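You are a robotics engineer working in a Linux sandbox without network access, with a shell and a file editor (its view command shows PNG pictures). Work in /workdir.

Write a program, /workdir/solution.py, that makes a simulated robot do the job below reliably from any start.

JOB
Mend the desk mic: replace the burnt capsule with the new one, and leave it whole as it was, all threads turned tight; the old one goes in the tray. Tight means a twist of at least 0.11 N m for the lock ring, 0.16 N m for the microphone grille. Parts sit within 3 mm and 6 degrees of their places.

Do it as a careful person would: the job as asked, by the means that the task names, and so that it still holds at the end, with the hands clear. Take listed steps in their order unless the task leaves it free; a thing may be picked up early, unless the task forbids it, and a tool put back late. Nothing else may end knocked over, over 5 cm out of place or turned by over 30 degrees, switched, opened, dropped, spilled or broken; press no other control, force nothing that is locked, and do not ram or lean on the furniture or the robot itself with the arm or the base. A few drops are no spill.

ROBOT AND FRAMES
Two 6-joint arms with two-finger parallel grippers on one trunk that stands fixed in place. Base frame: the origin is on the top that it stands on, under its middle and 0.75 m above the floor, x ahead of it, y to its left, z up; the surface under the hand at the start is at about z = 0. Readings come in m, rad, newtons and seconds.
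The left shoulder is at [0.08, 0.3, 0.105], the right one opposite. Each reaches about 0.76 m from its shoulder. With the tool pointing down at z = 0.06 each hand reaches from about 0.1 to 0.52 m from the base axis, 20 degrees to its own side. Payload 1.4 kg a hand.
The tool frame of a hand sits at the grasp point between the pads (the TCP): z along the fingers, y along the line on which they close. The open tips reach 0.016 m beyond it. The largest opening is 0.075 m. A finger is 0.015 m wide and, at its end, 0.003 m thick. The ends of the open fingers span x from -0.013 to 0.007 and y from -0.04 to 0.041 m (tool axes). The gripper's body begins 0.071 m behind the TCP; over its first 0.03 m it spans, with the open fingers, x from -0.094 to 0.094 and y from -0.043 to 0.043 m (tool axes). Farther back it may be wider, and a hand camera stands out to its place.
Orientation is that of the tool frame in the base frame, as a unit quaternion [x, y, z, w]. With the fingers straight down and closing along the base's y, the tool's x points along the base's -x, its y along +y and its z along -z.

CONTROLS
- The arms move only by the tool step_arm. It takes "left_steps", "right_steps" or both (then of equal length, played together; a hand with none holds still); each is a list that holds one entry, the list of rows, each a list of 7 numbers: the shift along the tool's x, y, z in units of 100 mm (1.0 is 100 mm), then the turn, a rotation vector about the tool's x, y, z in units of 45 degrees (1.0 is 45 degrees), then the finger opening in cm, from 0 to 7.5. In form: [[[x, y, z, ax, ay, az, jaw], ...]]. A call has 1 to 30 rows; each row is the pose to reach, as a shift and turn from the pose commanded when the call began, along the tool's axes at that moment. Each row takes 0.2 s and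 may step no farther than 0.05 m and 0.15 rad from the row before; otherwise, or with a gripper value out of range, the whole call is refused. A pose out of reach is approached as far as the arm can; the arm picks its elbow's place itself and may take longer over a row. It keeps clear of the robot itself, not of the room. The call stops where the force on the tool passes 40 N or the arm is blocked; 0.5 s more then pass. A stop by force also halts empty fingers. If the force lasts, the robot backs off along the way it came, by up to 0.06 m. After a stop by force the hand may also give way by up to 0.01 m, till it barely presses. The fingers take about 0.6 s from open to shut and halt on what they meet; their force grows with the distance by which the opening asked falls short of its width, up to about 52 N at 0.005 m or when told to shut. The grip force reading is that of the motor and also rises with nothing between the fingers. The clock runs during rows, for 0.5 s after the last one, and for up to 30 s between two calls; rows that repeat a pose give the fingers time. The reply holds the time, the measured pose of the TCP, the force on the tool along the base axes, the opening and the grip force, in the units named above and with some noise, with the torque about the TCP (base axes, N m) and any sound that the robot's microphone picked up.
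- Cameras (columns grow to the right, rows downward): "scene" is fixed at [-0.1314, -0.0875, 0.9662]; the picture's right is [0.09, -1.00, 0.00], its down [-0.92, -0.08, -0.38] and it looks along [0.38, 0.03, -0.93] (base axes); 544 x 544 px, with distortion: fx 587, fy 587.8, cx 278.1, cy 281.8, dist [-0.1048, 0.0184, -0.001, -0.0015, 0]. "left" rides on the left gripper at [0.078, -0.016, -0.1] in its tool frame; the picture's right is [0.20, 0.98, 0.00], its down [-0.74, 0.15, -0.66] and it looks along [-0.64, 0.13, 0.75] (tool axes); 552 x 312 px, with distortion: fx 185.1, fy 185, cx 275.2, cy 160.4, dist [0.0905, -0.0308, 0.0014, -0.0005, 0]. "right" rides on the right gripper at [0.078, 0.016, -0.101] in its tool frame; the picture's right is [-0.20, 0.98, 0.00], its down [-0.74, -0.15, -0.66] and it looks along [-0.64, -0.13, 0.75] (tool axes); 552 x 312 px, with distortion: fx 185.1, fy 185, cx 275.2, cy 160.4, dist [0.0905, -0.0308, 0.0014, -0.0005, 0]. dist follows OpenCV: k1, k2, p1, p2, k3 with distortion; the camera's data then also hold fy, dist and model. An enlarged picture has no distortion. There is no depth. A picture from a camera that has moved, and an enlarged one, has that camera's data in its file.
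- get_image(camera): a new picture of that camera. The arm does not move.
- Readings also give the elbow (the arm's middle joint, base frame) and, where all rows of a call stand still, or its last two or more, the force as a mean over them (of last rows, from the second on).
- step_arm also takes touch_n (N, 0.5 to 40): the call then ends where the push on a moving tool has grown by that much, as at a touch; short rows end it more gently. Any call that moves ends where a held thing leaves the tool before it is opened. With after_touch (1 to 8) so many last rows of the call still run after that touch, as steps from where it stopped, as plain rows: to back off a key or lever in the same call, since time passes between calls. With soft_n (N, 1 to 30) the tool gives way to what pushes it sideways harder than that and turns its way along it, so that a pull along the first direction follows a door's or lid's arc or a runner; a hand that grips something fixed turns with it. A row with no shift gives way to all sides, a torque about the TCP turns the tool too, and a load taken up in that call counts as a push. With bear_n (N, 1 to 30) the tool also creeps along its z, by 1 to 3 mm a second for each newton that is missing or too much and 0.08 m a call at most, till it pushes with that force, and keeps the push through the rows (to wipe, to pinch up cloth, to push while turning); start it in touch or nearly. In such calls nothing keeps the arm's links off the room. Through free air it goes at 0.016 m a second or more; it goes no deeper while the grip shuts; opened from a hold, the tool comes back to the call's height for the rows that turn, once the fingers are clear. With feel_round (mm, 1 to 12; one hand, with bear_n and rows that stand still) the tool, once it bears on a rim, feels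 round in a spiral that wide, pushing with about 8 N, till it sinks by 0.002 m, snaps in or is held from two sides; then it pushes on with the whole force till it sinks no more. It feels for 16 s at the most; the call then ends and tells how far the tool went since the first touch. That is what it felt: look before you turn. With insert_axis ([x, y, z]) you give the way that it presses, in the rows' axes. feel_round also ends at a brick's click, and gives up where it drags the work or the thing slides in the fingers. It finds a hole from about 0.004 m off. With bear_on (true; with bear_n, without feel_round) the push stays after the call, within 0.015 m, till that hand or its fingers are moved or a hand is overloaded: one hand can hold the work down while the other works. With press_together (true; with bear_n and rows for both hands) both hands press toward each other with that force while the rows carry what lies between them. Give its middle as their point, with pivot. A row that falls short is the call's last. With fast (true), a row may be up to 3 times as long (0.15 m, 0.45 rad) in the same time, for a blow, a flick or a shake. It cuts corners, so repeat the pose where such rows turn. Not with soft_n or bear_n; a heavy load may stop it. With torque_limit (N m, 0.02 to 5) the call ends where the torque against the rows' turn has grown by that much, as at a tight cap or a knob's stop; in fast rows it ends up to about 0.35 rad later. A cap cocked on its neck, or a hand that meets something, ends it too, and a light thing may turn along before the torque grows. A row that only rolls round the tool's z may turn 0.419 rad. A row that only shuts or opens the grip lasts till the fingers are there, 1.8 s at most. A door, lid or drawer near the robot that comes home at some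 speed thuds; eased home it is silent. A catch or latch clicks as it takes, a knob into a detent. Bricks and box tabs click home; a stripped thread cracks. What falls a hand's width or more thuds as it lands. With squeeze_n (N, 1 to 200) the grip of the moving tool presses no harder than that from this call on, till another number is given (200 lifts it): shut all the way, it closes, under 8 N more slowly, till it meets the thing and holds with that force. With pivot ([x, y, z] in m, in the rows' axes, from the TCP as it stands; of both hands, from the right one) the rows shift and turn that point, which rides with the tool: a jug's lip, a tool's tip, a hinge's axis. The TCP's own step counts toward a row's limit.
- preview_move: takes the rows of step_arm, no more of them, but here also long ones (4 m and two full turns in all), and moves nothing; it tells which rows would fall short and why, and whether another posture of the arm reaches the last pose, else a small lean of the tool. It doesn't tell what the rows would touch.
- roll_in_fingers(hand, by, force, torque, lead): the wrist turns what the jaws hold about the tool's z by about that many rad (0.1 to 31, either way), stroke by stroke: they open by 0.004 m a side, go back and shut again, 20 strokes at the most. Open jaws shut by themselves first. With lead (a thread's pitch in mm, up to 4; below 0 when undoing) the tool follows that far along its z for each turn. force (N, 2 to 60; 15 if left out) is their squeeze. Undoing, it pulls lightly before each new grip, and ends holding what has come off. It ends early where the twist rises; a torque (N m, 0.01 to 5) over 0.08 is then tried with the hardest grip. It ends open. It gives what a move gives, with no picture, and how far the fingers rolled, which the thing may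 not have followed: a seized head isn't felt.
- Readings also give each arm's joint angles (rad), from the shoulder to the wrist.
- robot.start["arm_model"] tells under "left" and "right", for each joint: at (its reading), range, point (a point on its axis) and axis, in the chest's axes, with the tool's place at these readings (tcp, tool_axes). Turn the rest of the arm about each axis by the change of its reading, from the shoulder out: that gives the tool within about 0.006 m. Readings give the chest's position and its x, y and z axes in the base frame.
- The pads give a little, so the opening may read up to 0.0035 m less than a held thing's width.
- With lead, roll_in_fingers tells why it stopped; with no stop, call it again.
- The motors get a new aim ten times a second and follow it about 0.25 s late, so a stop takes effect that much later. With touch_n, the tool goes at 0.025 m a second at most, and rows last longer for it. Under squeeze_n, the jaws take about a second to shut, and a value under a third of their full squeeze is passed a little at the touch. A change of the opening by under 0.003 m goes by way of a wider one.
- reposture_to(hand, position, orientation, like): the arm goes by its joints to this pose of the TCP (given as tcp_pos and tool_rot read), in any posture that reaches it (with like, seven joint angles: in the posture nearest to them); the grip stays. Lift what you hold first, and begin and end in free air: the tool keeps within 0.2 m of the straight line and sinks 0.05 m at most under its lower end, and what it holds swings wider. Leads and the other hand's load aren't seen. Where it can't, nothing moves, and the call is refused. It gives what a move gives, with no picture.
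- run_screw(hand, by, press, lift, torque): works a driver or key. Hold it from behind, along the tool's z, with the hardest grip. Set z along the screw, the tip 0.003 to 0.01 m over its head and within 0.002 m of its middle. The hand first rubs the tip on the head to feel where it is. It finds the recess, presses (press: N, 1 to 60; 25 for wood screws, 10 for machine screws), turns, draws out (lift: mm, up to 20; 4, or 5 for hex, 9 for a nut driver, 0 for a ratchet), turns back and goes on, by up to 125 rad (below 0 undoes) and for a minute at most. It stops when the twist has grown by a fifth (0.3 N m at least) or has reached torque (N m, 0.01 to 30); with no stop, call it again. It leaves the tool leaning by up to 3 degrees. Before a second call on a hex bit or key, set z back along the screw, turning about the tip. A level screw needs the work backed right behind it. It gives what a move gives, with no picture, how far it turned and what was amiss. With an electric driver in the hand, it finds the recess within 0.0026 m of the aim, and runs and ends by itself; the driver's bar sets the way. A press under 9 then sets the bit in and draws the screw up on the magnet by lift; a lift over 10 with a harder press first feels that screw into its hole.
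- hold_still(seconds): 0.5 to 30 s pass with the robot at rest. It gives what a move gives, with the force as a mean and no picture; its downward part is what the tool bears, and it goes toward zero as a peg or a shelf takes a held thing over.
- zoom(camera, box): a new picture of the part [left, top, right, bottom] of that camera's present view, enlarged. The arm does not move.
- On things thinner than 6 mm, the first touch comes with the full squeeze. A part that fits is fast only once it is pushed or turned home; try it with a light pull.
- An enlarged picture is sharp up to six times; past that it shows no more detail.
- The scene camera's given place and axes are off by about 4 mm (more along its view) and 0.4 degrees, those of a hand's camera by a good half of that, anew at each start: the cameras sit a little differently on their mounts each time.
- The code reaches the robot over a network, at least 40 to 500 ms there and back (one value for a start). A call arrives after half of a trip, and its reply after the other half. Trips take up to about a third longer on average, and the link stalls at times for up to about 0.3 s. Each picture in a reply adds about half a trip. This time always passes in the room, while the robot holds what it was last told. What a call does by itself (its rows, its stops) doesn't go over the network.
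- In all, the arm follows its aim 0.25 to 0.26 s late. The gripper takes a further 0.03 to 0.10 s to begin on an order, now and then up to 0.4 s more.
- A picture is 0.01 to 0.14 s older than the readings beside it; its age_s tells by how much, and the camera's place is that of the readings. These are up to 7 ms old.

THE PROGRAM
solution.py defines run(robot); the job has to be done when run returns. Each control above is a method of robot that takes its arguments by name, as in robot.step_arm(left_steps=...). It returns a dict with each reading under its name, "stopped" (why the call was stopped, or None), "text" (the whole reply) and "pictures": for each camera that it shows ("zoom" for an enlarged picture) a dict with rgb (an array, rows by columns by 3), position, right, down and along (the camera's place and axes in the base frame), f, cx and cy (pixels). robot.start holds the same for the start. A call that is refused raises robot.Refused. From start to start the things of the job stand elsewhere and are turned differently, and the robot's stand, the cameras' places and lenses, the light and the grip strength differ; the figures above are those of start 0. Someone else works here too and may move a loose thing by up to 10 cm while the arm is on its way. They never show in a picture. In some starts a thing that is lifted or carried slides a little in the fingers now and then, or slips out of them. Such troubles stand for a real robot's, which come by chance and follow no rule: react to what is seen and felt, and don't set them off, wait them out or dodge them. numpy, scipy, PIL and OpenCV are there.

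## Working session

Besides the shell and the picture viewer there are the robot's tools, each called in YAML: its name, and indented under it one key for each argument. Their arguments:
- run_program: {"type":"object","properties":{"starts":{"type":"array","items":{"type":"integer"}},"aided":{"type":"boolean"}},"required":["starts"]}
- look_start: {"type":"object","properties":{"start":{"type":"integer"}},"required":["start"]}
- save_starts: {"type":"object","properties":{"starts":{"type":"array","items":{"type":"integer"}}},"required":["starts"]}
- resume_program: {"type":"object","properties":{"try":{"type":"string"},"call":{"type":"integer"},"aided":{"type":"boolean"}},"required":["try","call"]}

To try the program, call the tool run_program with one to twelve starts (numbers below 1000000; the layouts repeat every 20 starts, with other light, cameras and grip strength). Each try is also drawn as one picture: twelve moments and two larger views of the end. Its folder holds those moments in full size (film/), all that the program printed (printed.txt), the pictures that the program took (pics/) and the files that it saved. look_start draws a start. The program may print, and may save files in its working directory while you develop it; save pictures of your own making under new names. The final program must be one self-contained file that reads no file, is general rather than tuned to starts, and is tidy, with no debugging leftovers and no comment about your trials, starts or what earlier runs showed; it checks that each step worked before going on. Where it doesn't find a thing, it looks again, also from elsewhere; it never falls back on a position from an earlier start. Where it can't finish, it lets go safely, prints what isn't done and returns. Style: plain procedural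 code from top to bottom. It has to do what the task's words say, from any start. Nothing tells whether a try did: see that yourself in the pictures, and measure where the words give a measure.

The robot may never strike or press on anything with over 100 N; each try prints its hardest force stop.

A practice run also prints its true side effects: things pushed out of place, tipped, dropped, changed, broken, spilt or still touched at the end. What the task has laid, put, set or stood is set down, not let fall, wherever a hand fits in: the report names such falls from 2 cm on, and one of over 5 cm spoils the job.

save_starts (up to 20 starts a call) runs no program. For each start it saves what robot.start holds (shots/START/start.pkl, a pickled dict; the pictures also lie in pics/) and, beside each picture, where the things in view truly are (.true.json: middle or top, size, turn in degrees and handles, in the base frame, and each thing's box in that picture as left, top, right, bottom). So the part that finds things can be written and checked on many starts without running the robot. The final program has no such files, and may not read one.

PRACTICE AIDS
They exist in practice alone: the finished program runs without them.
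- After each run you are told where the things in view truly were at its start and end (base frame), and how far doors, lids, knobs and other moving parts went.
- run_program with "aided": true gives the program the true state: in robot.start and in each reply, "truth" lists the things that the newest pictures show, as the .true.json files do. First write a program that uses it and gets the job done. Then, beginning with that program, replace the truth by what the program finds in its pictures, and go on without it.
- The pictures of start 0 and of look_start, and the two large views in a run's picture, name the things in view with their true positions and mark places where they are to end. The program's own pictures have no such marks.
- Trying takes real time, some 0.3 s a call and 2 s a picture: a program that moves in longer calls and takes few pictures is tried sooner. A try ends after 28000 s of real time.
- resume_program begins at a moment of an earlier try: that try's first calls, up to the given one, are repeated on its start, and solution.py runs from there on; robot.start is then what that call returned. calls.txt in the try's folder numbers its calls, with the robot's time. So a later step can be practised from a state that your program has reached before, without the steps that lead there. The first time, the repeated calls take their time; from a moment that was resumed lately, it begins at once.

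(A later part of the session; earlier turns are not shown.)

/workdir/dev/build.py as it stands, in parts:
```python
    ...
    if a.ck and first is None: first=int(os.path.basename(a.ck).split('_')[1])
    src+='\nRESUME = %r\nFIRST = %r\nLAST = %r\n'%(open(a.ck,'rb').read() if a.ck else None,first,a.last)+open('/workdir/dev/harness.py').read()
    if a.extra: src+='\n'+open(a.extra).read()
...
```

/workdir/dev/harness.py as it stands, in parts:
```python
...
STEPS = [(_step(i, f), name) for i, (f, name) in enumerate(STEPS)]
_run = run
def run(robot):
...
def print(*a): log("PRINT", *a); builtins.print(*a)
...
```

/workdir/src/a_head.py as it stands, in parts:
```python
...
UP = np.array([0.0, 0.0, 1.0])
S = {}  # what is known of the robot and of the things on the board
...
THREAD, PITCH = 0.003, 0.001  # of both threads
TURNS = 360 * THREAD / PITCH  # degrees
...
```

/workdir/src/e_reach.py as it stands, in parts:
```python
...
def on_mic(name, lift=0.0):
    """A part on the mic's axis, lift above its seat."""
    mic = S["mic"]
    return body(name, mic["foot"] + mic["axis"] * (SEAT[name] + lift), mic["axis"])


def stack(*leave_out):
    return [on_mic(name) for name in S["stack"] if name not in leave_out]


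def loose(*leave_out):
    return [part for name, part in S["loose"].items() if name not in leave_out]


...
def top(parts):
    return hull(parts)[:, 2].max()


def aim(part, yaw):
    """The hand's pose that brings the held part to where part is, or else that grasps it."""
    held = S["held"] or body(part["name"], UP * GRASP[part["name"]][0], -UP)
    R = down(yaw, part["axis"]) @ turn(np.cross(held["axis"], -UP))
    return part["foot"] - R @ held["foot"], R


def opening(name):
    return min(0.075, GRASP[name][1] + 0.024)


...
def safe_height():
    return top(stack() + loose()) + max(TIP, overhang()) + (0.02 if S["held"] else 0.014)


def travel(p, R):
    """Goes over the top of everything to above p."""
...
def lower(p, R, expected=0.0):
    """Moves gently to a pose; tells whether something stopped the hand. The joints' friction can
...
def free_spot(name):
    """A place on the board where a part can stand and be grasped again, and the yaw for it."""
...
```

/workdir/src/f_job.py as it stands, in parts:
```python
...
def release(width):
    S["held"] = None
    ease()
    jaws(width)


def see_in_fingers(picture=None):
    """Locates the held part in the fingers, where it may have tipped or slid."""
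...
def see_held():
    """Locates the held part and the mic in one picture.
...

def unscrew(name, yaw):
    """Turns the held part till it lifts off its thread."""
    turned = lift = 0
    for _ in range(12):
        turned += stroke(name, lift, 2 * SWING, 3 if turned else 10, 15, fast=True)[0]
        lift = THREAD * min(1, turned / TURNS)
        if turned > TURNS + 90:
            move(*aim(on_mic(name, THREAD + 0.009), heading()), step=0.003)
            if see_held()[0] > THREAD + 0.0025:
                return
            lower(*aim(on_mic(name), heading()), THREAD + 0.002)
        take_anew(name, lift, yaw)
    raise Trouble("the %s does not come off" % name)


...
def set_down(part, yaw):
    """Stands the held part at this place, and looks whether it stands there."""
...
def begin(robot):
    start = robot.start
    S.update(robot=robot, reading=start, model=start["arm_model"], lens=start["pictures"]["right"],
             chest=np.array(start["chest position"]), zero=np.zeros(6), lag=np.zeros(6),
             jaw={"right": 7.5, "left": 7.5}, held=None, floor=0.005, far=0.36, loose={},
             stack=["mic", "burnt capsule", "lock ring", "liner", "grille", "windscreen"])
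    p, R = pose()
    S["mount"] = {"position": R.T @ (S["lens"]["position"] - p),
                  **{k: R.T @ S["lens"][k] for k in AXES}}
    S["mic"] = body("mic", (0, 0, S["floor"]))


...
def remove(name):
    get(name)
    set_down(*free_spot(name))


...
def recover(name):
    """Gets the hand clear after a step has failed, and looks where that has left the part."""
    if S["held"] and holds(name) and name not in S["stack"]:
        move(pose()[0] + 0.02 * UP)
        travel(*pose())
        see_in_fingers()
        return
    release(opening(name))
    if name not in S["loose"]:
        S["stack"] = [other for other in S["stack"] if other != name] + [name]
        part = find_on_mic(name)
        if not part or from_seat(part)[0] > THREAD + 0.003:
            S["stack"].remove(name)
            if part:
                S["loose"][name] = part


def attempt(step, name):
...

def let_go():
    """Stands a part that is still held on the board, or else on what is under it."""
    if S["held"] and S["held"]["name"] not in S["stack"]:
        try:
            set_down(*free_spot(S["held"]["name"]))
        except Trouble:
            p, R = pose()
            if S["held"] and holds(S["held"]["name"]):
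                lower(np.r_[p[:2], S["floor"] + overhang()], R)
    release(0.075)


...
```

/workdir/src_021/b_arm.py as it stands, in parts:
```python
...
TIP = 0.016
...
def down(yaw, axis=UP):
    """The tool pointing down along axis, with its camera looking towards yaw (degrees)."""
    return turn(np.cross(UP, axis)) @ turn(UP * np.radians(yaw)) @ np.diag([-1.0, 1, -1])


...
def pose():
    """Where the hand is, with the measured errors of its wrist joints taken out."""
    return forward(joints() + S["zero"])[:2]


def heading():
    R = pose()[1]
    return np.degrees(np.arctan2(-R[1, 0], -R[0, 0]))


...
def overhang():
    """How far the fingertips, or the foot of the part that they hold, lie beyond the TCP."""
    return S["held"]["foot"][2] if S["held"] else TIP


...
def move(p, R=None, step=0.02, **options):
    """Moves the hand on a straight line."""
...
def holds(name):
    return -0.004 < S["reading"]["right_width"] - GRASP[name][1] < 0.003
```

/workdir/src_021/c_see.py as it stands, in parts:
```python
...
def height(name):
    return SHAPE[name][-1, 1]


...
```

```bash
cd /workdir && python3 - <<'EOF'
def sub(path, old, new):
    s=open(path).read(); assert s.count(old)==1,(path,old,s.count(old)); open(path,'w').write(s.replace(old,new))
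E='src/e_reach.py'; F='src/f_job.py'
sub(E,'''    return top(stack() + loose()) + max(TIP, overhang()) + (0.02 if S["held"] else 0.014)
''','''    """A height at which the hand clears everything, even if its part slides to the fingertips."""
    below = max(overhang() + 0.02, TIP + height(S["held"]["name"]) - 0.005) if S["held"] else 0.03
    return top(stack() + loose()) + below
''')
sub(F,'''def unscrew(name, yaw):
    """Turns the held part till it lifts off its thread."""
''','''def lifts_off(name):
    """Draws the held part up a little, and puts it back if the mic comes along."""
    move(*aim(on_mic(name, THREAD + 0.009), heading()), step=0.003)
    if see_held()[0] > THREAD + 0.0025:
        return True
    lower(*aim(on_mic(name), heading()), THREAD + 0.002)
    return False


def unscrew(name, yaw):
    """Turns the held part till it lifts off its thread."""
    if name in S["upset"] and lifts_off(name):
        return
''')
sub(F,'''        if turned > TURNS + 90:
            move(*aim(on_mic(name, THREAD + 0.009), heading()), step=0.003)
            if see_held()[0] > THREAD + 0.0025:
                return
            lower(*aim(on_mic(name), heading()), THREAD + 0.002)
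''','''        if turned > TURNS + 90 and lifts_off(name):
            return
''')
sub(F,'held=None, floor=0.005, far=0.36, loose={},','held=None, floor=0.005, far=0.36, loose={},\n             upset=set(),')
sub(F,'''    if S["held"] and holds(name) and name not in S["stack"]:
        move(pose()[0] + 0.02 * UP)
        travel(*pose())
        see_in_fingers()
        return
    release(opening(name))
    if name not in S["loose"]:
''','''    S["upset"].add(name)
    if not (S["held"] and holds(name) and name not in S["stack"]):
        release(opening(name))
    move(pose()[0] + 0.02 * UP)
    if S["held"]:
        travel(*pose())
        see_in_fingers()
    elif name not in S["loose"]:
''')
s=open(F).read()
i=s.index('def let_go()')
s=s[:i]+'''def withdraw():
    """Stands a part that is still held on the board, or else on what is under it, and takes the
    hand away."""
    if S["held"] and S["held"]["name"] not in S["stack"]:
        try:
            set_down(*free_spot(S["held"]["name"]))
        except Trouble:
            p, R = pose()
            if S["held"] and holds(S["held"]["name"]):
                lower(np.r_[p[:2], S["floor"] + overhang()], R)
    release(0.075)
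    move(pose()[0] + 0.02 * UP)
    travel(np.array([0.28, -0.32, 0.18]), down(0))


STEPS = ([(size_up, "mic")]
         + [(remove, name) for name in ("windscreen", "grille", "liner", "lock ring")]
         + [(discard, "burnt capsule")]
         + [(refit, name) for name in ("capsule", "lock ring", "liner", "grille", "windscreen")])


def run(robot):
    begin(robot)
    left = list(STEPS)
    for step, name in STEPS:
        try:
            attempt(step, name)
            left.remove((step, name))
        except Trouble as trouble:
            print("Giving that up, since", trouble)
            if step is not discard or S["held"] or name in S["stack"]:
                break
    try:
        withdraw()
    except Trouble as trouble:
        print("The hand is not drawn back, since", trouble)
    undone = ["%s the %s" % (step.__name__.replace("_", " "), name) for step, name in left]
    print("Not done: " + ", ".join(undone) if undone else "The mic is mended.")
'''
open(F,'w').write(s)
s=open('dev/harness.py').read()
s=s.replace("_run = run","discard = [f for f, n in STEPS if f.__name__ == 'discard'][0]\n_run = run")
open('dev/harness.py','w').write(s)
EOF
W=150 dev/lg.sh 024_start49 "INJECT" 0 28 4 | grep -v -E "T (ring|burnt|tray|grille|liner|wind)"; grep -h "find_part room" runs/024*/log.txt | sed 's/.*room //' | sort -n | head -8 | tr '\n' ' '; grep -h -A1 "<< find_on_mic" runs/024*/log.txt | grep -v "^--" | paste - -
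```

```text
 INJECT drop at row 0
 #362 585.9 r15 [225.3 -363. 150.2] yaw -80 F [-1.3, 0.6, -1.6] w 0.0 0 
 !! pick_up Trouble the capsule slipped out of the fingers
PRINT Trying again, since the capsule slipped out of the fingers
>> recover (capsule)
 #363 587.1 r1 [225.2 -363.4 150.2] yaw -80 F [-1.0, 0.7, -1.7] w 45.5 0 
 #364 588.5 r4 [223.7 -362.2 182. ] yaw -81 F [-0.4, 0.5, -2.0] w 45.5 0 
 #365 592.4 r16 [257.9 -209. 182. ] yaw 24 F [-1.3, -1.0, -1.3] w 45.5 0 
 fit#366 ['mic'] share 0.90 [262.2 -205.9 4.8] axis [0.4 0.2]
 fit#367 ['capsu'] share 0.38 [255.5 -209.3 82.2] axis [0.4 0.2]
== checkpoint 06 367 zero [-1.1 -0.8 0.8] mount [78.3 15.5 -98.1] far 0.342 floor 0.0052
>>>> refit capsule
>> pick_up (capsule)
 #368 593.8 r1 [258.4 -209.1 182.5] yaw 24 F [-1.7, -0.9, -1.2] w 45.5 0 
 #369 595.2 r4 [259.3 -207.8 182.4] yaw 25 F [1.3, 0.9, 1.0] w 45.5 0 
 << spot (0.1596, (capsule[266. -421. 5.2]))
 << spot (0.7759, (capsule[217. -368. 5.2]))
 #372 601.4 r16 [215.7 -367.3 123.5] yaw -83 F [0.0, 0.6, 0.6] w 45.5 0 
 fit#373 ['capsu'] share 0.67 [222.9 -364.2 3.2] axis [0.3 0.1]
 << find_part room 19.0
 #374 603.7 r7 [224.2 -364.6 64.4] yaw -84 F [-0.2, -0.2, 1.4] w 45.5 0 
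 fit#375 ['capsu'] share 0.66 [223.9 -363.2 3.4] axis [0.5 0.5]
 #376 606.0 r7 {'touch_n': 5.0} [224.5 -362. 38.4] yaw -84 F [-0.8, -0.2, 0.8] w 45.5 0 
 #377 607.4 r4 [224.6 -362. 38.1] yaw -83 F [-1.0, -0.2, -0.5] w 45.5 0 
 #378 608.8 r4 [225.7 -363.3 40.8] yaw -83 F [0.5, 0.7, -1.4] w 45.5 0 
 #379 610.2 r4 [224.6 -363.6 40. ] yaw -83 F [0.5, -0.4, -0.1] w 45.5 0 
 #380 612.0 r1 {'squeeze_n': 30} [224. -363.6 39.5] yaw -84 F [0.1, 0.5, 0.7] w 20.6 28 
 T capsule (220, -362, 23) -74.0 0
 #381 614.9 r11 [224.4 -364.1 149. ] yaw -84 F [-0.1, 0.5, -1.1] w 20.6 27 
3.2 3.7 11.2 18.8 18.9 19.0 19.2 21.4  << find_on_mic grille[ 237.4 -135.3   80.3]	 << seat_error (3.6, 0.8)
 << find_on_mic windscreen[ 237.6 -182.2   94.7]	 << seat_error (-0.1, 0.7)
 << find_on_mic lock ring[ 232.5 -183.8   91.9]	 << seat_error (3.8, 0.7)
 << find_on_mic liner[ 263.7 -207.9  101.4]	 << seat_error (1.1, 0.2)
 << find_on_mic grille[ 263.8 -206.9   81.6]	 << seat_error (3.0, 0.4)
 << find_on_mic grille[226.  -90.3  84.6]	 << seat_error (2.1, 1.1)
```

```bash
cd /workdir && ls && wc -l src/*.py && cat dev/build.py && cat src/a_head.py src/b_arm.py
```

```text
dev
pics
runs
shots
solution.py
src
src_020
src_021
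start0
   69 src/a_head.py
  194 src/b_arm.py
  273 src/c_see.py
  112 src/d_find.py
  214 src/e_reach.py
  431 src/f_job.py
 1293 total
"""build.py [--final] [--last N] [--from ck.pkl [--first N]] [--extra file]"""
import sys, glob, os, argparse
ap=argparse.ArgumentParser(); ap.add_argument('--final',action='store_true'); ap.add_argument('--last',type=int); ap.add_argument('--ck'); ap.add_argument('--first',type=int); ap.add_argument('--extra')
a=ap.parse_args()
src='\n'.join(open(f).read() for f in sorted(glob.glob('/workdir/src/*.py')))
if not a.final:
    first=a.first
    if a.ck and first is None: first=int(os.path.basename(a.ck).split('_')[1])
    src+='\nRESUME = %r\nFIRST = %r\nLAST = %r\n'%(open(a.ck,'rb').read() if a.ck else None,first,a.last)+open('/workdir/dev/harness.py').read()
    if a.extra: src+='\n'+open(a.extra).read()
compile(src,'solution.py','exec'); open('/workdir/solution.py','w').write(src); print(len(src.splitlines()),'lines')
"""Mends the desk mic with the right arm.

The mic is taken apart from the top, its parts are stood on the board, the burnt capsule
goes in the tray, and everything goes back round the new capsule. All parts are round, so
each is located by fitting the edges of its profile to a picture from the hand's camera.
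"""
import cv2
import numpy as np
from scipy.optimize import least_squares, lsq_linear

UP = np.array([0.0, 0.0, 1.0])
S = {}  # what is known of the robot and of the things on the board


class Trouble(Exception):
    """A step did not work."""


# ---------------------------------------------------------------- the parts

def profile(*points):
    """Rows of (radius in mm, height in mm, 1 where the corner shows as a line)."""
    return np.array(points, float) * [1e-3, 1e-3, 1]


def shoulder(radius, height, rounding):
    return [(radius - rounding * (1 - np.cos(t)), height - rounding * (1 - np.sin(t)), 0)
            for t in np.linspace(0, np.pi / 2, 4)]


def dome(radius, height, rounding):
    return profile((0, 0, 0), (radius, 0, 0), *shoulder(radius, height, rounding), (0, height, 0))


COLLAR_UP = (11, 12, 0), (13.6, 12, 0), (13.6, 12.8, 1), (11.05, 12.8, 0), (11.05, 33, 0), (10, 34, 1)
SHAPE = {
    "mic": profile((0, 0, 0), (46, 0, 0), *shoulder(46, 11.3, 2.5), (7.5, 11.3, 0), (7.5, 23, 0),
                   (14, 23, 0), (22.75, 30, 0), (22.75, 73.8, 1), (19.8, 73.8, 1), (19.8, 80.4, 0),
                   (18.55, 82, 1), (14.6, 82, 1), (14.6, 88.5, 0), (13.7, 90, 1), (12, 90, 1),
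                   (0, 90, 0)),
    "burnt capsule": profile((0, 0, 0), (10, 0, 0), (11, 1, 0), *COLLAR_UP, (9, 34, 1), (0, 34, 0)),
    "capsule": profile((0, 0, 0), (11, 0, 0), (11, 1.3, 1), (11, 3.4, 1), (11, 5, 1), *COLLAR_UP,
                       (0, 34, 0)),
    "lock ring": profile((0, 0, 0), (18, 0, 0), (18, 11.2, 0), (17.5, 12, 1), (11.4, 12, 1),
                         (0, 12, 0)),
    "liner": dome(17.1, 26, 3.5),
    "grille": dome(22.4, 62.1, 6),
    "windscreen": dome(28.85, 53.1, 5.3),
}
# A part's tones less those of the board, and how speckled it is.
COLOUR = {"mic": (-0.6, -0.57, -0.4, 0), "burnt capsule": (-0.55, -0.75, -0.7, 0),
          "capsule": (0, -0.2, -0.9, 0), "lock ring": (-1.1, -0.45, 0.4, 0),
          "liner": (-0.2, -0.12, 0.03, 0), "grille": (-0.25, -0.2, -0.1, 0.8),
          "windscreen": (0.48, -0.38, -1.28, 0)}
# Height of a part's foot over the mic's foot when it is home.
SEAT = {"mic": 0.0, "burnt capsule": 0.078, "capsule": 0.078, "lock ring": 0.083,
        "liner": 0.095, "grille": 0.074, "windscreen": 0.090}
# Height of the TCP over a part's foot, width at the pads and squeeze when it is held.
GRASP = {"burnt capsule": (0.036, 0.022, 30), "capsule": (0.036, 0.022, 30),
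         "lock ring": (0.0185, 0.036, 38), "liner": (0.021, 0.0345, 25),
         "grille": (0.030, 0.045, 38), "windscreen": (0.024, 0.058, 35)}
# Height over its seat at which a part is about to enter, and how near the axis it has to be then.
ENTRY = {"capsule": (0.015, 0.0008), "lock ring": (0.021, 0.0006), "liner": (0.020, 0.001),
         "grille": (0.049, 0.0012), "windscreen": (0.042, 0.0012)}
TIGHT = {"lock ring": 0.11, "grille": 0.16}  # N m
THREAD, PITCH = 0.003, 0.001  # of both threads
TURNS = 360 * THREAD / PITCH  # degrees
SWING = 110  # degrees that the wrist rolls to either side
TRAY_FLOOR = 0.004

# ---------------------------------------------------------------- the arm

JOINTS = [0, 1, 3, 4, 5, 6]
STICK = np.array([3, 8.7, 8.4, 7.6, 7, 6]) * 1e-3  # how far friction lets a joint trail, rad
STIFF = np.array([80, 80, 80, 10, 10, 10.0])  # N m / rad
TIP = 0.016


def unit(v):
    return v / np.linalg.norm(v)


def turn(vector):
    return cv2.Rodrigues(np.asarray(vector, float))[0]


def angle(R):
    return cv2.Rodrigues(R)[0].ravel()


def down(yaw, axis=UP):
    """The tool pointing down along axis, with its camera looking towards yaw (degrees)."""
    return turn(np.cross(UP, axis)) @ turn(UP * np.radians(yaw)) @ np.diag([-1.0, 1, -1])


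def call(control, **arguments):
    try:
        reply = getattr(S["robot"], control)(**arguments)
    except S["robot"].Refused as refusal:
        raise Trouble("%s was refused: %s" % (control, refusal))
    if "right_width" in reply:
        S["reading"] = reply
    return reply


def joints(hand="right"):
    return np.array(S["reading"][hand + "_joint angles"])[JOINTS]


def forward(q, hand="right"):
    """TCP, tool axes and Jacobian at these joint angles."""
    model = S["model"][hand]
    R, shift = np.eye(3), S["chest"]
    axes, points = [], []
    for i, value in zip(JOINTS, q):
        axis, point = unit(np.array(model["axis"][i])), np.array(model["point"][i])
        axes.append(R @ axis)
        points.append(R @ point + shift)
        R = R @ turn(axis * (value - model["at"][i]))
        shift = points[-1] - R @ point
    p = R @ model["tcp"] + shift
    left, _, right = np.linalg.svd(np.array(model["tool_axes"]).T)
    return p, R @ left @ right, np.r_[np.cross(axes, p - points).T, np.transpose(axes)]


def pose():
    """Where the hand is, with the measured errors of its wrist joints taken out."""
    return forward(joints() + S["zero"])[:2]


def heading():
    R = pose()[1]
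    return np.degrees(np.arctan2(-R[1, 0], -R[0, 0]))


def azimuth(p):
    x, y = np.subtract(p[:2], S["model"]["right"]["point"][0][:2])
    return np.degrees(np.arctan2(y, x))


def solve(p, R, q, pivot, hand="right"):
    """Joint angles for a pose. Where a joint runs out, the hand leans outwards about a point
    pivot beyond the TCP."""
    low, high = np.array(S["model"][hand]["range"])[JOINTS].T + [[0.02], [-0.02]]
    low[2] = 0.5
    high[3] -= max(0, S["zero"][3]) + 0.06 * max(0, 1.3 - q[2])
    for _ in range(40):
        p0, R0, J = forward(q + S["zero"], hand)
        lever = R0[:, 2] * pivot
        weight = 0.2 * (np.eye(3) - 0.99 * np.outer(J[3:, 3], J[3:, 3]))
        A = np.r_[J[:3] + np.cross(J[3:].T, lever).T, weight @ J[3:]]
        error = np.r_[p + R[:, 2] * pivot - p0 - lever, weight @ angle(R @ R0.T)]
        step = lsq_linear(A, error, (low - q, high - q), "bvls").x
        q = q + step * 0.25 / max(0.25, abs(step).max())
        if abs(step).max() < 1e-4:
            break
    return q


def play(aims, hand="right", **options):
    """Takes the commanded joints through aims, of which the first is the present command."""
    path = [aims[0]]
    for q in aims[1:]:
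        start = path[-1]
        (p0, R0, _), (p1, R1, _) = forward(start, hand), forward(q, hand)
        count = max(np.linalg.norm(p1 - p0) / 0.04,
                    np.linalg.norm(angle(R0.T @ R1)) / (0.42 if options.get("fast") else 0.145))
        path += list(np.linspace(start, q, int(count) + 2)[1:])
    for first in range(0, len(path) - 1, 30):
        (p0, R0, _), *poses = [forward(q, hand) for q in path[first:first + 31]]
        rows = [[*(R0.T @ (p - p0) * 10), *(angle(R0.T @ R) / (np.pi / 4)), S["jaw"][hand]]
                for p, R, _ in poses]
        stopped = call("step_arm", **{hand + "_steps": [rows]}, **options)["stopped"]
        if stopped:
            return stopped
    return None


def overhang():
    """How far the fingertips, or the foot of the part that they hold, lie beyond the TCP."""
    return S["held"]["foot"][2] if S["held"] else TIP


def off_by(p, R):
    here, axes = pose()
    return np.linalg.norm(p - here + (R - axes)[:, 2] * overhang())


def follow(poses, press=0.0, lead=0.9, **options):
    """Moves through poses, leading each joint by its friction and pushing down with press (N).
    Returns why it was stopped, or None."""
    start = last = joints()
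    lag, moved = np.clip(S["lag"], -1.3 * STICK, 1.3 * STICK), np.zeros(6, bool)
    aims = [start + S["lag"]]
    for p, R in poses:
        q = solve(p, R, last, overhang())
        moving = abs(q - last) > 0.0012
        lag = np.where(moving, np.sign(q - last) * STICK * lead, lag)
        last, moved = np.where(moving, q, last), moved | moving
        aims.append(last + lag - forward(q)[2][2] * press / STIFF)
    if len(poses) == 1:
        aims[1:] = [aims[0] + (aims[1] - aims[0]) * part for part in (0.5, 0.85, 1, 1)]
    elif not options and not press:
        aims.append(aims[-1])
    stopped = play(aims, **options)
    left_over = aims[-1] - joints()
    if stopped:
        S["lag"] = np.zeros(6)
    elif press:
        S["lag"] = left_over
    else:
        slid = np.where(moved, np.sign(lag) * STICK * 0.85, lag)
        S["lag"] = np.where(abs(joints() - start) > 0.0015, slid,
                            np.clip(left_over, -1.3 * STICK, 1.3 * STICK))
    if S["held"] and not holds(S["held"]["name"]):
        raise Trouble("the %s slipped out of the fingers" % S["held"]["name"])
    return stopped


def move(p, R=None, step=0.02, **options):
    """Moves the hand on a straight line."""
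    p0, R0 = pose()
    R = R0 if R is None else R
    swing = angle(R @ R0.T)
    if np.linalg.norm(swing) > 1:
        yaw = np.degrees(np.arctan2(-R[1, 0], -R[0, 0]))
        change = (yaw - azimuth(p) + 180) % 360 - (heading() - azimuth(p0) + 180) % 360
        spin = UP * np.radians(change + azimuth(p) - azimuth(p0))
    else:
        spin = np.zeros(3)
    swing = angle(R @ (turn(spin) @ R0).T)
    count = 1 + int(max(np.linalg.norm(p - p0) / step,
                        np.linalg.norm(spin + swing) / (0.26 if options.get("fast") else 0.13)))
    parts = np.arange(1, count + 1) / count
    return follow([(p0 + (p - p0) * t, turn(swing * t) @ turn(spin * t) @ R0) for t in parts],
                  **options)


def settle(p, R, within=0.0008):
    """Moves the hand to a pose and trims off what friction leaves over."""
    for attempt in range(3):
        stopped = move(p, R, step=0.012, lead=0.75 if attempt else 0.9)
        if stopped or off_by(p, R) < within:
            break
    if stopped or off_by(p, R) > 0.004 + 3 * within:
        raise Trouble("the hand can't get to its place")


def ease():
    """Takes the load off the joints."""
    if (abs(S["lag"]) > 1.4 * STICK).any():
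        play([joints() + S["lag"], joints()])
        S["lag"] = np.zeros(6)


def jaws(width, **options):
    S["jaw"]["right"] = float(np.clip(width * 100, 0, 7.5))
    call("step_arm", right_steps=[[[0, 0, 0, 0, 0, 0, S["jaw"]["right"]]]], **options)


def holds(name):
    return -0.004 < S["reading"]["right_width"] - GRASP[name][1] < 0.003
```

```bash
cd /workdir && cat src/c_see.py src/d_find.py
```

```text
# ---------------------------------------------------------------- seeing

# Outlines of the two open fingers as the hand's camera sees them, in tool axes.
FINGERS = np.array([[(9.7, -55.4, -47.8), (7.7, -43.8, -13.4), (5.6, -40.5, 16.4),
                     (5.6, -37.3, 15.2), (-6.6, -37.7, 15.6), (-30, -35.9, -23.1)],
                    [(9.7, 58.9, -53), (7.7, 44.4, -14), (5.6, 40.2, 16.6),
                     (5.6, 37.5, 14.9), (-6.6, 37.2, 12.6), (-30, 37.3, -24.1)]]) / 1000
AXES = ("right", "down", "along")


def project(picture, P):
    offset = P - picture["position"]
    depth = np.maximum(offset @ picture["along"], 1e-3)
    x, y = offset @ picture["right"] / depth, offset @ picture["down"] / depth
    if "dist" in picture:
        k1, k2, p1, p2, k3 = picture["dist"]
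        r2 = np.minimum(x * x + y * y, 3.2)
        gain = 1 + r2 * (k1 + r2 * (k2 + r2 * k3))
        x, y = (x * gain + 2 * p1 * x * y + p2 * (r2 + 2 * x * x),
                y * gain + 2 * p2 * x * y + p1 * (r2 + 2 * y * y))
    return np.stack([picture["f"] * x + picture["cx"],
                     picture.get("fy", picture["f"]) * y + picture["cy"]], -1)


def in_frame(picture, u):
    return ((u > 3) & (u < np.array(picture["rgb"].shape[1::-1]) - 4)).all(-1)


def from_hand(picture):
    """The picture with its camera placed by the hand's pose and the measured mount."""
    p, R = pose()
    return dict(picture, position=p + R @ S["mount"]["position"], tool=(p, R),
                gap=S["reading"]["right_width"] / 2, **{k: R @ S["mount"][k] for k in AXES})


def wide_view():
    return from_hand(call("get_image", camera="right")["pictures"]["right"])


def close_view(P, margin):
    """An enlarged picture from the hand that shows the points P with a margin (m) round them."""
    camera = from_hand(S["lens"])
    u = project(camera, P)
    reach = margin * camera["f"] / np.mean((P - camera["position"]) @ camera["along"])
    size = np.array(camera["rgb"].shape[1::-1], float)
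    half = size / 2 * np.clip(((np.ptp(u, axis=0) + 2 * reach) / size).max(), 0.2, 0.99)
    middle = np.clip((u.max(0) + u.min(0)) / 2, half, size - half)
    box = [float(v) for v in np.r_[middle - half, middle + half]]
    return from_hand(call("zoom", camera="right", box=box)["pictures"]["zoom"])


def body(name, foot, axis=UP):
    return {"name": name, "foot": np.array(foot, float), "axis": np.array(axis, float)}


def radius(name):
    return SHAPE[name][:, 0].max()


def height(name):
    return SHAPE[name][-1, 1]


def circle(part, r, h, count=12):
    x = unit(np.cross(part["axis"], [0.3, 0.9, 0.1]))
    t = np.arange(count)[:, None] * 2 * np.pi / count
    y = np.cross(part["axis"], x)
    return part["foot"] + part["axis"] * h + r * (np.cos(t) * x + np.sin(t) * y)


def hull(parts):
    return np.vstack([circle(part, r, h) for part in parts for r, h, _ in SHAPE[part["name"]]])


def outline(part, eye, step):
    """Points and tangents of the silhouette and the marked corners of a round part."""
    shape, axis = SHAPE[part["name"]], part["axis"]
    corners = shape[:, :2]
    eye_h = (eye - part["foot"]) @ axis
    towards = eye - part["foot"] - eye_h * axis
    eye_r = np.linalg.norm(towards)
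    sides = np.diff(corners, axis=0)
    lengths = np.linalg.norm(sides, axis=1)
    sides /= lengths[:, None]
    rows = []
    for i, (dr, dh) in enumerate(sides):
        r, h = corners[i]
        if dh > 1e-6 and abs(cos := (dh * r - dr * (h - eye_h)) / (dh * eye_r)) < 1:
            count = max(1, int(lengths[i] / step))
            t = (np.arange(count)[:, None] + 0.5) / count * lengths[i]
            for sin in np.sqrt(1 - cos * cos) * np.array([1, -1]):
                tangent = np.array([dr * cos, dr * sin, dh])
                rows.append(np.c_[[r * cos, r * sin, h] + t * tangent, 0 * t + tangent])
        if i:
            count = int(2 * np.pi * r / step) + 1
            t = (np.arange(count) + 0.5) * 2 * np.pi / count
            cos, sin = np.cos(t), np.sin(t)
            below, above = [side[1] * (r - eye_r * cos) < side[0] * (h - eye_h)
                            for side in sides[i - 1:i + 1]]
            convex = sides[i - 1, 0] * dh - sides[i - 1, 1] * dr > 1e-9
            shown = ((below != above) & convex) | (below & above & (shape[i, 2] > 0))
            rows.append(np.c_[r * cos, r * sin, h + 0 * t, -sin, cos, 0 * t][shown])
    rows = np.vstack(rows)
    frame = np.array([towards / eye_r, np.cross(axis, towards / eye_r), axis])
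    return part["foot"] + rows[:, :3] @ frame, rows[:, 3:] @ frame


def hidden(picture, P, parts):
    """Which points lie behind one of the parts or behind the gripper."""
    rays = picture["position"] - P
    distance = np.linalg.norm(rays, axis=1)
    rays /= distance[:, None]
    steps = np.r_[0.0005:0.01:0.001, 0.01:0.15:0.002]
    Q = P[:, None] + np.minimum(steps, distance[:, None])[..., None] * rays[:, None]
    covered = np.zeros(len(P), bool)
    for part in parts:
        shape, q = SHAPE[part["name"]], Q - part["foot"]
        h = q @ part["axis"]
        r = np.sqrt(np.maximum((q * q).sum(-1) - h * h, 0))
        skin = np.interp(h, shape[:, 1] + np.arange(len(shape)) * 1e-8, shape[:, 0])
        covered |= ((r < skin - 0.0003) & (h > 0.0002) & (h < shape[-1, 1] - 0.0002)).any(1)
    if "tool" in picture:
        p, R = picture["tool"]
        steps = np.minimum(np.arange(0.06, 0.16, 0.0015), distance[:, None])
        x, y, z = np.moveaxis((picture["position"] - steps[..., None] * rays[:, None] - p) @ R, 2, 0)
        back, out = TIP + 0.001 - z, abs(y) - picture["gap"]
        covered |= ((back > 0) & (out > 0.0006) & (x < 0.007 + 0.07 * back)
                    & (out < np.interp(back, [0, 0.031, 0.07], [0.004, 0.008, 0.023]))
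                    & (x > np.interp(back, [0, 0.04, 0.088], [-0.008, -0.031, -0.094]))).any(1)
        covered |= rays @ R[:, 0] > -2.05 * (rays @ R[:, 2])
    return covered


def edge_points(picture, parts, others, step=0.0012):
    P, T = map(np.vstack, zip(*[outline(part, picture["position"], step) for part in parts]))
    seen = ~hidden(picture, P, parts + others)
    return P[seen], T[seen]


def normals(picture, P, T):
    u = project(picture, P)
    along = project(picture, P + T * 1e-4) - u
    return u, along[:, ::-1] * [1, -1] / (np.linalg.norm(along, axis=1)[:, None] + 1e-12)


def tones(picture, blur):
    """Log colours, with hue weighted over brightness so that shadows count for less."""
    logs = np.log(cv2.GaussianBlur(picture["rgb"].astype(np.float32), (0, 0), blur) + 25)
    grey = logs.mean(2, keepdims=True)
    return 0.6 * grey + 1.5 * (logs - grey)


def sample(image, u):
    u = u.astype(np.float32)
    return cv2.remap(image, u[..., 0], u[..., 1], cv2.INTER_LINEAR, borderMode=cv2.BORDER_REPLICATE)


def nearest_edges(image, u, n, reach):
    """For each point, the distance along its normal to the likeliest edge, and that edge's weight."""
    s = np.arange(-reach - 1, reach + 1.01, 0.5)
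    strip = u[:, None] + s[:, None] * n[:, None]
    values = sum(sample(image, strip + k * n[:, None, ::-1] * [1, -1]) for k in (-1.5, 0, 1.5)) / 3
    s, slope = s[2:-2], np.linalg.norm(values[:, 4:] - values[:, :-4], axis=2)
    before, at, after = slope[:, :-2], slope[:, 1:-1], slope[:, 2:]
    peaks = np.where((at >= before) & (at > after), at, 0)
    best = np.arange(len(u)), (peaks * np.exp(-0.5 * (s[1:-1] / reach) ** 2)).argmax(1)
    bend = np.minimum(before[best] - 2 * at[best] + after[best], -1e-6)
    distance = s[1:-1][best[1]] + 0.5 * np.clip(0.5 * (before[best] - after[best]) / bend, -1, 1)
    return distance, np.clip(peaks[best] / 0.25, 0, 1) ** 2


def pull_to_edges(picture, image, P, T, reach, prior, so_far, centre):
    """One robust step of the shift and turn (about centre) that lays the points on edges.
    Also gives the share of the points that then lie on one."""
    u, n = normals(picture, P, T)
    distance, strength = nearest_edges(image, u, n, reach)
    J = np.stack([((project(picture, P + (e[:3] + np.cross(e[3:], P - centre)) * 1e-5) - u) * n)
                  .sum(1) / 1e-5 for e in np.eye(6)], 1)
    x = np.zeros(6)
    for scale in np.geomspace(reach, max(0.6, reach / 5), 6):
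        weight = strength / (1 + ((distance - J @ x) / scale) ** 2) ** 2 / 8
        x = np.linalg.solve(J.T @ (J * weight[:, None]) + prior,
                            J.T @ (weight * distance) - prior @ so_far)
    return x, np.mean((abs(distance - J @ x) < 1.3) & (strength > 0.08))


def shifted(parts, shift, rotation=(0, 0, 0), centre=0):
    R = turn(rotation)
    return [body(part["name"], centre + R @ (part["foot"] - centre) + shift, R @ part["axis"])
            for part in parts]


def fit(picture, parts, others, spread, frame=np.eye(3)):
    """Moves the parts as one onto the picture's edges. spread is how far they may be off, as a
    shift and a turn along the axes of frame. Gives the parts and the share of edges found."""
    image, both = tones(picture, 0.8), np.kron(np.eye(2), frame)
    prior, so_far = both @ np.diag(np.power(spread, -2.0)) @ both.T, np.zeros(6)
    for reach in (10, 7, 5, 3, 2, 2):
        P, T = edge_points(picture, parts, others)
        seen = in_frame(picture, project(picture, P))
        if seen.sum() < 25:
            return parts, 0.0
        centre = parts[0]["foot"]
        x, share = pull_to_edges(picture, image, P[seen], T[seen], reach, prior, so_far, centre)
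        parts, so_far = shifted(parts, x[:3], x[3:], centre), so_far + x
    return parts, share


def slopes(image, blur):
    return [cv2.Sobel(image, -1, *order) * blur / 8 for order in ((1, 0), (0, 1))]


def edge_scores(picture, gradient, P, T, shifts):
    """How well the edge points match the picture at each of the shifts, from 0 to 1."""
    n = normals(picture, P, T)[1]
    u = project(picture, shifts[:, None] + P)
    across = sample(gradient[0], u) * n[:, :1] + sample(gradient[1], u) * n[:, 1:]
    along = sample(gradient[1], u) * n[:, :1] - sample(gradient[0], u) * n[:, 1:]
    match = np.linalg.norm(across, axis=2) - np.linalg.norm(along, axis=2)
    return (np.clip(match / 0.06, -0.5, 1) * in_frame(picture, u)).mean(1)


def grid(first, second, reach, step):
    t = np.arange(-reach, reach + 1e-9, step)
    return (t[:, None, None] * first + t[:, None] * second).reshape(-1, 3)


def slide(picture, guesses, others, shifts, step):
    """Of several guesses at a group of parts, the one that matches best at its best shift."""
    depth = np.linalg.norm(guesses[0][0]["foot"] - picture["position"])
    blur = max(1.0, 0.6 * step * picture["f"] / depth)
    gradient = slopes(tones(picture, blur), blur)
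    best = -1, guesses[0]
    for parts in guesses:
        P, T = edge_points(picture, parts, others, 0.003)
        if len(P) > 10:
            scores = edge_scores(picture, gradient, P, T, shifts)
            if scores.max() > best[0]:
                best = scores.max(), shifted(parts, shifts[scores.argmax()])
    return best[1]


def meshed(picture, part):
    """Whether the dark specks of the grille's mesh fill the part's outline."""
    size = int(0.004 * picture["f"] / np.linalg.norm(part["foot"] - picture["position"])) | 1
    box = np.ones((size, size))
    specks = cv2.dilate(cv2.morphologyEx(tones(picture, 0.8).mean(2), cv2.MORPH_BLACKHAT, box), box)
    P = np.array([circle(part, r, h) for r in (0.008, 0.018) for h in (0.02, 0.035, 0.05, 0.06)])
    return np.mean(sample(specks, project(picture, P)) > 0.09) > 0.9


def measure_mount():
    """Finds where the hand's camera really sits, from the open fingers in its picture."""
    P, T = [], []
    for a, b in zip(FINGERS[:, :-1].reshape(-1, 3), FINGERS[:, 1:].reshape(-1, 3)):
        count = max(2, int(np.linalg.norm(b - a) / 0.0012))
        P += [a + (b - a) * (i + 0.5) / count for i in range(count)]
        T += [unit(b - a)] * count
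    P, T = np.array(P), np.array(T)
    p, R = pose()
    picture = dict(close_view(p + P @ R.T, 0.008), **S["mount"])
    shifts = np.vstack([grid(picture["right"], picture["down"], 0.007, 0.0007) + picture["along"] * t
                        for t in np.arange(-0.009, 0.01, 0.003)])
    shift = shifts[edge_scores(picture, slopes(tones(picture, 1.5), 1.5), P, T, shifts).argmax()]
    image, prior = tones(picture, 0.8), np.diag([1e4] * 3 + [1e14] * 3)
    for reach in (6, 4, 3, 2, 2):
        x, share = pull_to_edges(picture, image, P + shift, T, reach, prior, np.zeros(6), 0)
        shift = shift + x[:3]
    if share > 0.7:
        S["mount"]["position"] = S["mount"]["position"] - shift
    return share > 0.7


# ---------------------------------------------------------------- finding

CELL = 0.004
X, Y = np.eye(3)[:2]


def plane(lift=0.0):
    """A grid over the part of the desk that the right hand can reach."""
    x, y = np.mgrid[0.13:0.37:CELL, -0.58:0.34:CELL]
    return np.dstack([x, y, 0 * x + S["floor"] + lift])


def specks(picture):
    """How speckled the picture is at each pixel, from 0 to 1."""
    grey, box = tones(picture, 0.5).mean(2), np.ones((3, 3))
    fine = cv2.morphologyEx(grey, cv2.MORPH_CLOSE, box) - cv2.morphologyEx(grey, cv2.MORPH_OPEN, box)
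    return cv2.GaussianBlur(np.clip(30 * cv2.medianBlur(fine, 5) - 0.4, 0, 1), (0, 0), 1.3)


def against_board(picture):
    """The picture's tones and specks less those of the board, the brighter half of the desk."""
    image, u = np.dstack([tones(picture, 1.3), specks(picture)]), project(picture, plane())
    values = sample(image, u)[in_frame(picture, u)]
    if len(values) < 100:
        return image * 0
    light = values[:, :3].sum(1)
    return image - np.median(values[light >= np.median(light)], 0)


def colour_scores(picture, image, parts, others, shifts):
    """How well the parts' colours match the picture at each of the shifts, from 0 to 1."""
    scores = []
    for part in parts:
        shape = SHAPE[part["name"]]
        Q = np.vstack([circle(part, 0.8 * np.interp(h, shape[:, 1], shape[:, 0]), h, 8)
                       for h in height(part["name"]) * np.array([0.1, 0.5, 0.85])])
        Q = Q[~hidden(picture, Q, others + [other for other in parts if other is not part])]
        if len(Q):
            tone = sample(image, project(picture, shifts[:, None] + Q))
            miss, size = ((tone - COLOUR[part["name"]]) ** 2).sum(2), (tone ** 2).sum(2)
            scores.append(size / (size + miss) * np.exp(-miss / 0.6))
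    return np.hstack(scores).mean(1) if scores else np.zeros(len(shifts))


def likeness(picture, image, gradient, parts, others, shifts):
    """How well the parts match the picture at each shift, from 0 to 1: by their outline, by their
    colours and by the board that shows round them."""
    P, T = edge_points(picture, parts, others, 0.004)
    whole = sum(len(outline(part, picture["position"], 0.004)[0]) for part in parts)
    around = circle(parts[0], radius(parts[0]["name"]) + 0.007, 0, 24)
    around = around[~hidden(picture, around, parts + others)]
    if len(P) < 15 or len(around) < 4:
        return np.zeros(len(shifts))
    tone = sample(image, project(picture, shifts[:, None] + around))
    board = np.clip(1.6 * np.mean((tone ** 2).sum(2) < 0.3, axis=1), 0, 1)
    edges = np.maximum(edge_scores(picture, gradient, P, T, shifts), 0)
    colours = colour_scores(picture, image, parts, others, shifts)
    return edges * colours * board * min(1, 2.5 * len(P) / whole) ** 2


def spot(picture, parts, others, tried=()):
    """How well the parts show in a wide picture at best, and where on the desk that is."""
    taken = ([(other["foot"], radius(other["name"])) for other in others]
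             + [(place, 0.014) for place in tried])
    image = against_board(picture)
    gradient = slopes(image, 1.3)
    places = [shifted(parts, centre - parts[0]["foot"])
              for centre in plane()[7::15, 7::15].reshape(-1, 3)
              if in_frame(picture, project(picture, centre + grid(X, Y, 7 * CELL, 7 * CELL))).any()]
    best = [(0.0, parts)]
    for shifts in (grid(X, Y, 7 * CELL, CELL), grid(X, Y, CELL, 0.001)):
        found = []
        for here in places:
            scores = likeness(picture, image, gradient, here, others, shifts)
            scores[here[0]["foot"][0] + shifts[:, 0] > S["far"]] = 0
            for place, size in taken:
                scores[np.linalg.norm((here[0]["foot"] + shifts - place)[:, :2], axis=1) < size] = 0
            found.append((scores.max(), shifted(here, shifts[scores.argmax()])))
        best = sorted(found, key=lambda pair: -pair[0])[:6] or best
        places = [here for _, here in best]
    return best[0]


def spot_tray(picture):
    """The middle of the red tray in a wide picture, or None if too little of it shows."""
    P = plane(0.012)
    u = project(picture, P)
    red, green, blue, _ = np.moveaxis(sample(against_board(picture), u), 2, 0)
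    mask = (red - green > 0.7) & (blue - green > -0.35) & (red > -0.1) & in_frame(picture, u)
    count, labels = cv2.connectedComponents(mask.astype(np.uint8))
    for label in range(1, count):
        points = P[labels == label][:, :2].astype(np.float32)
        middle, size, _ = cv2.minAreaRect(points)
        if (0.065 < min(size) < 0.105 and 0.085 < max(size) < 0.13
                and len(points) * CELL ** 2 > 0.45 * size[0] * size[1]):
            return np.array([*middle, S["floor"] + TRAY_FLOOR])
    return None


def bare_board(picture):
    """The cells of the plane that show the empty board round the mic."""
    P = plane()
    u = project(picture, P)
    image = against_board(picture)
    steep = np.linalg.norm(np.dstack(slopes(image, 1.3)), axis=2)
    tone = sample(image, u)[..., :3]
    smooth = ((sample(cv2.dilate(steep, np.ones((2, 2))), u) < 0.035) & in_frame(picture, u)
              & (np.ptp(tone, axis=2) < 0.3) & (tone.mean(2) > -0.4))
    labels = cv2.connectedComponents(smooth.astype(np.uint8), connectivity=4)[1]
    beside = smooth & (abs(P - S["mic"]["foot"]) < [0.025, 0.09, 1]).all(2)
    return np.isin(labels, [k for k in set(labels[beside]) if (labels[beside] == k).sum() > 15])
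```

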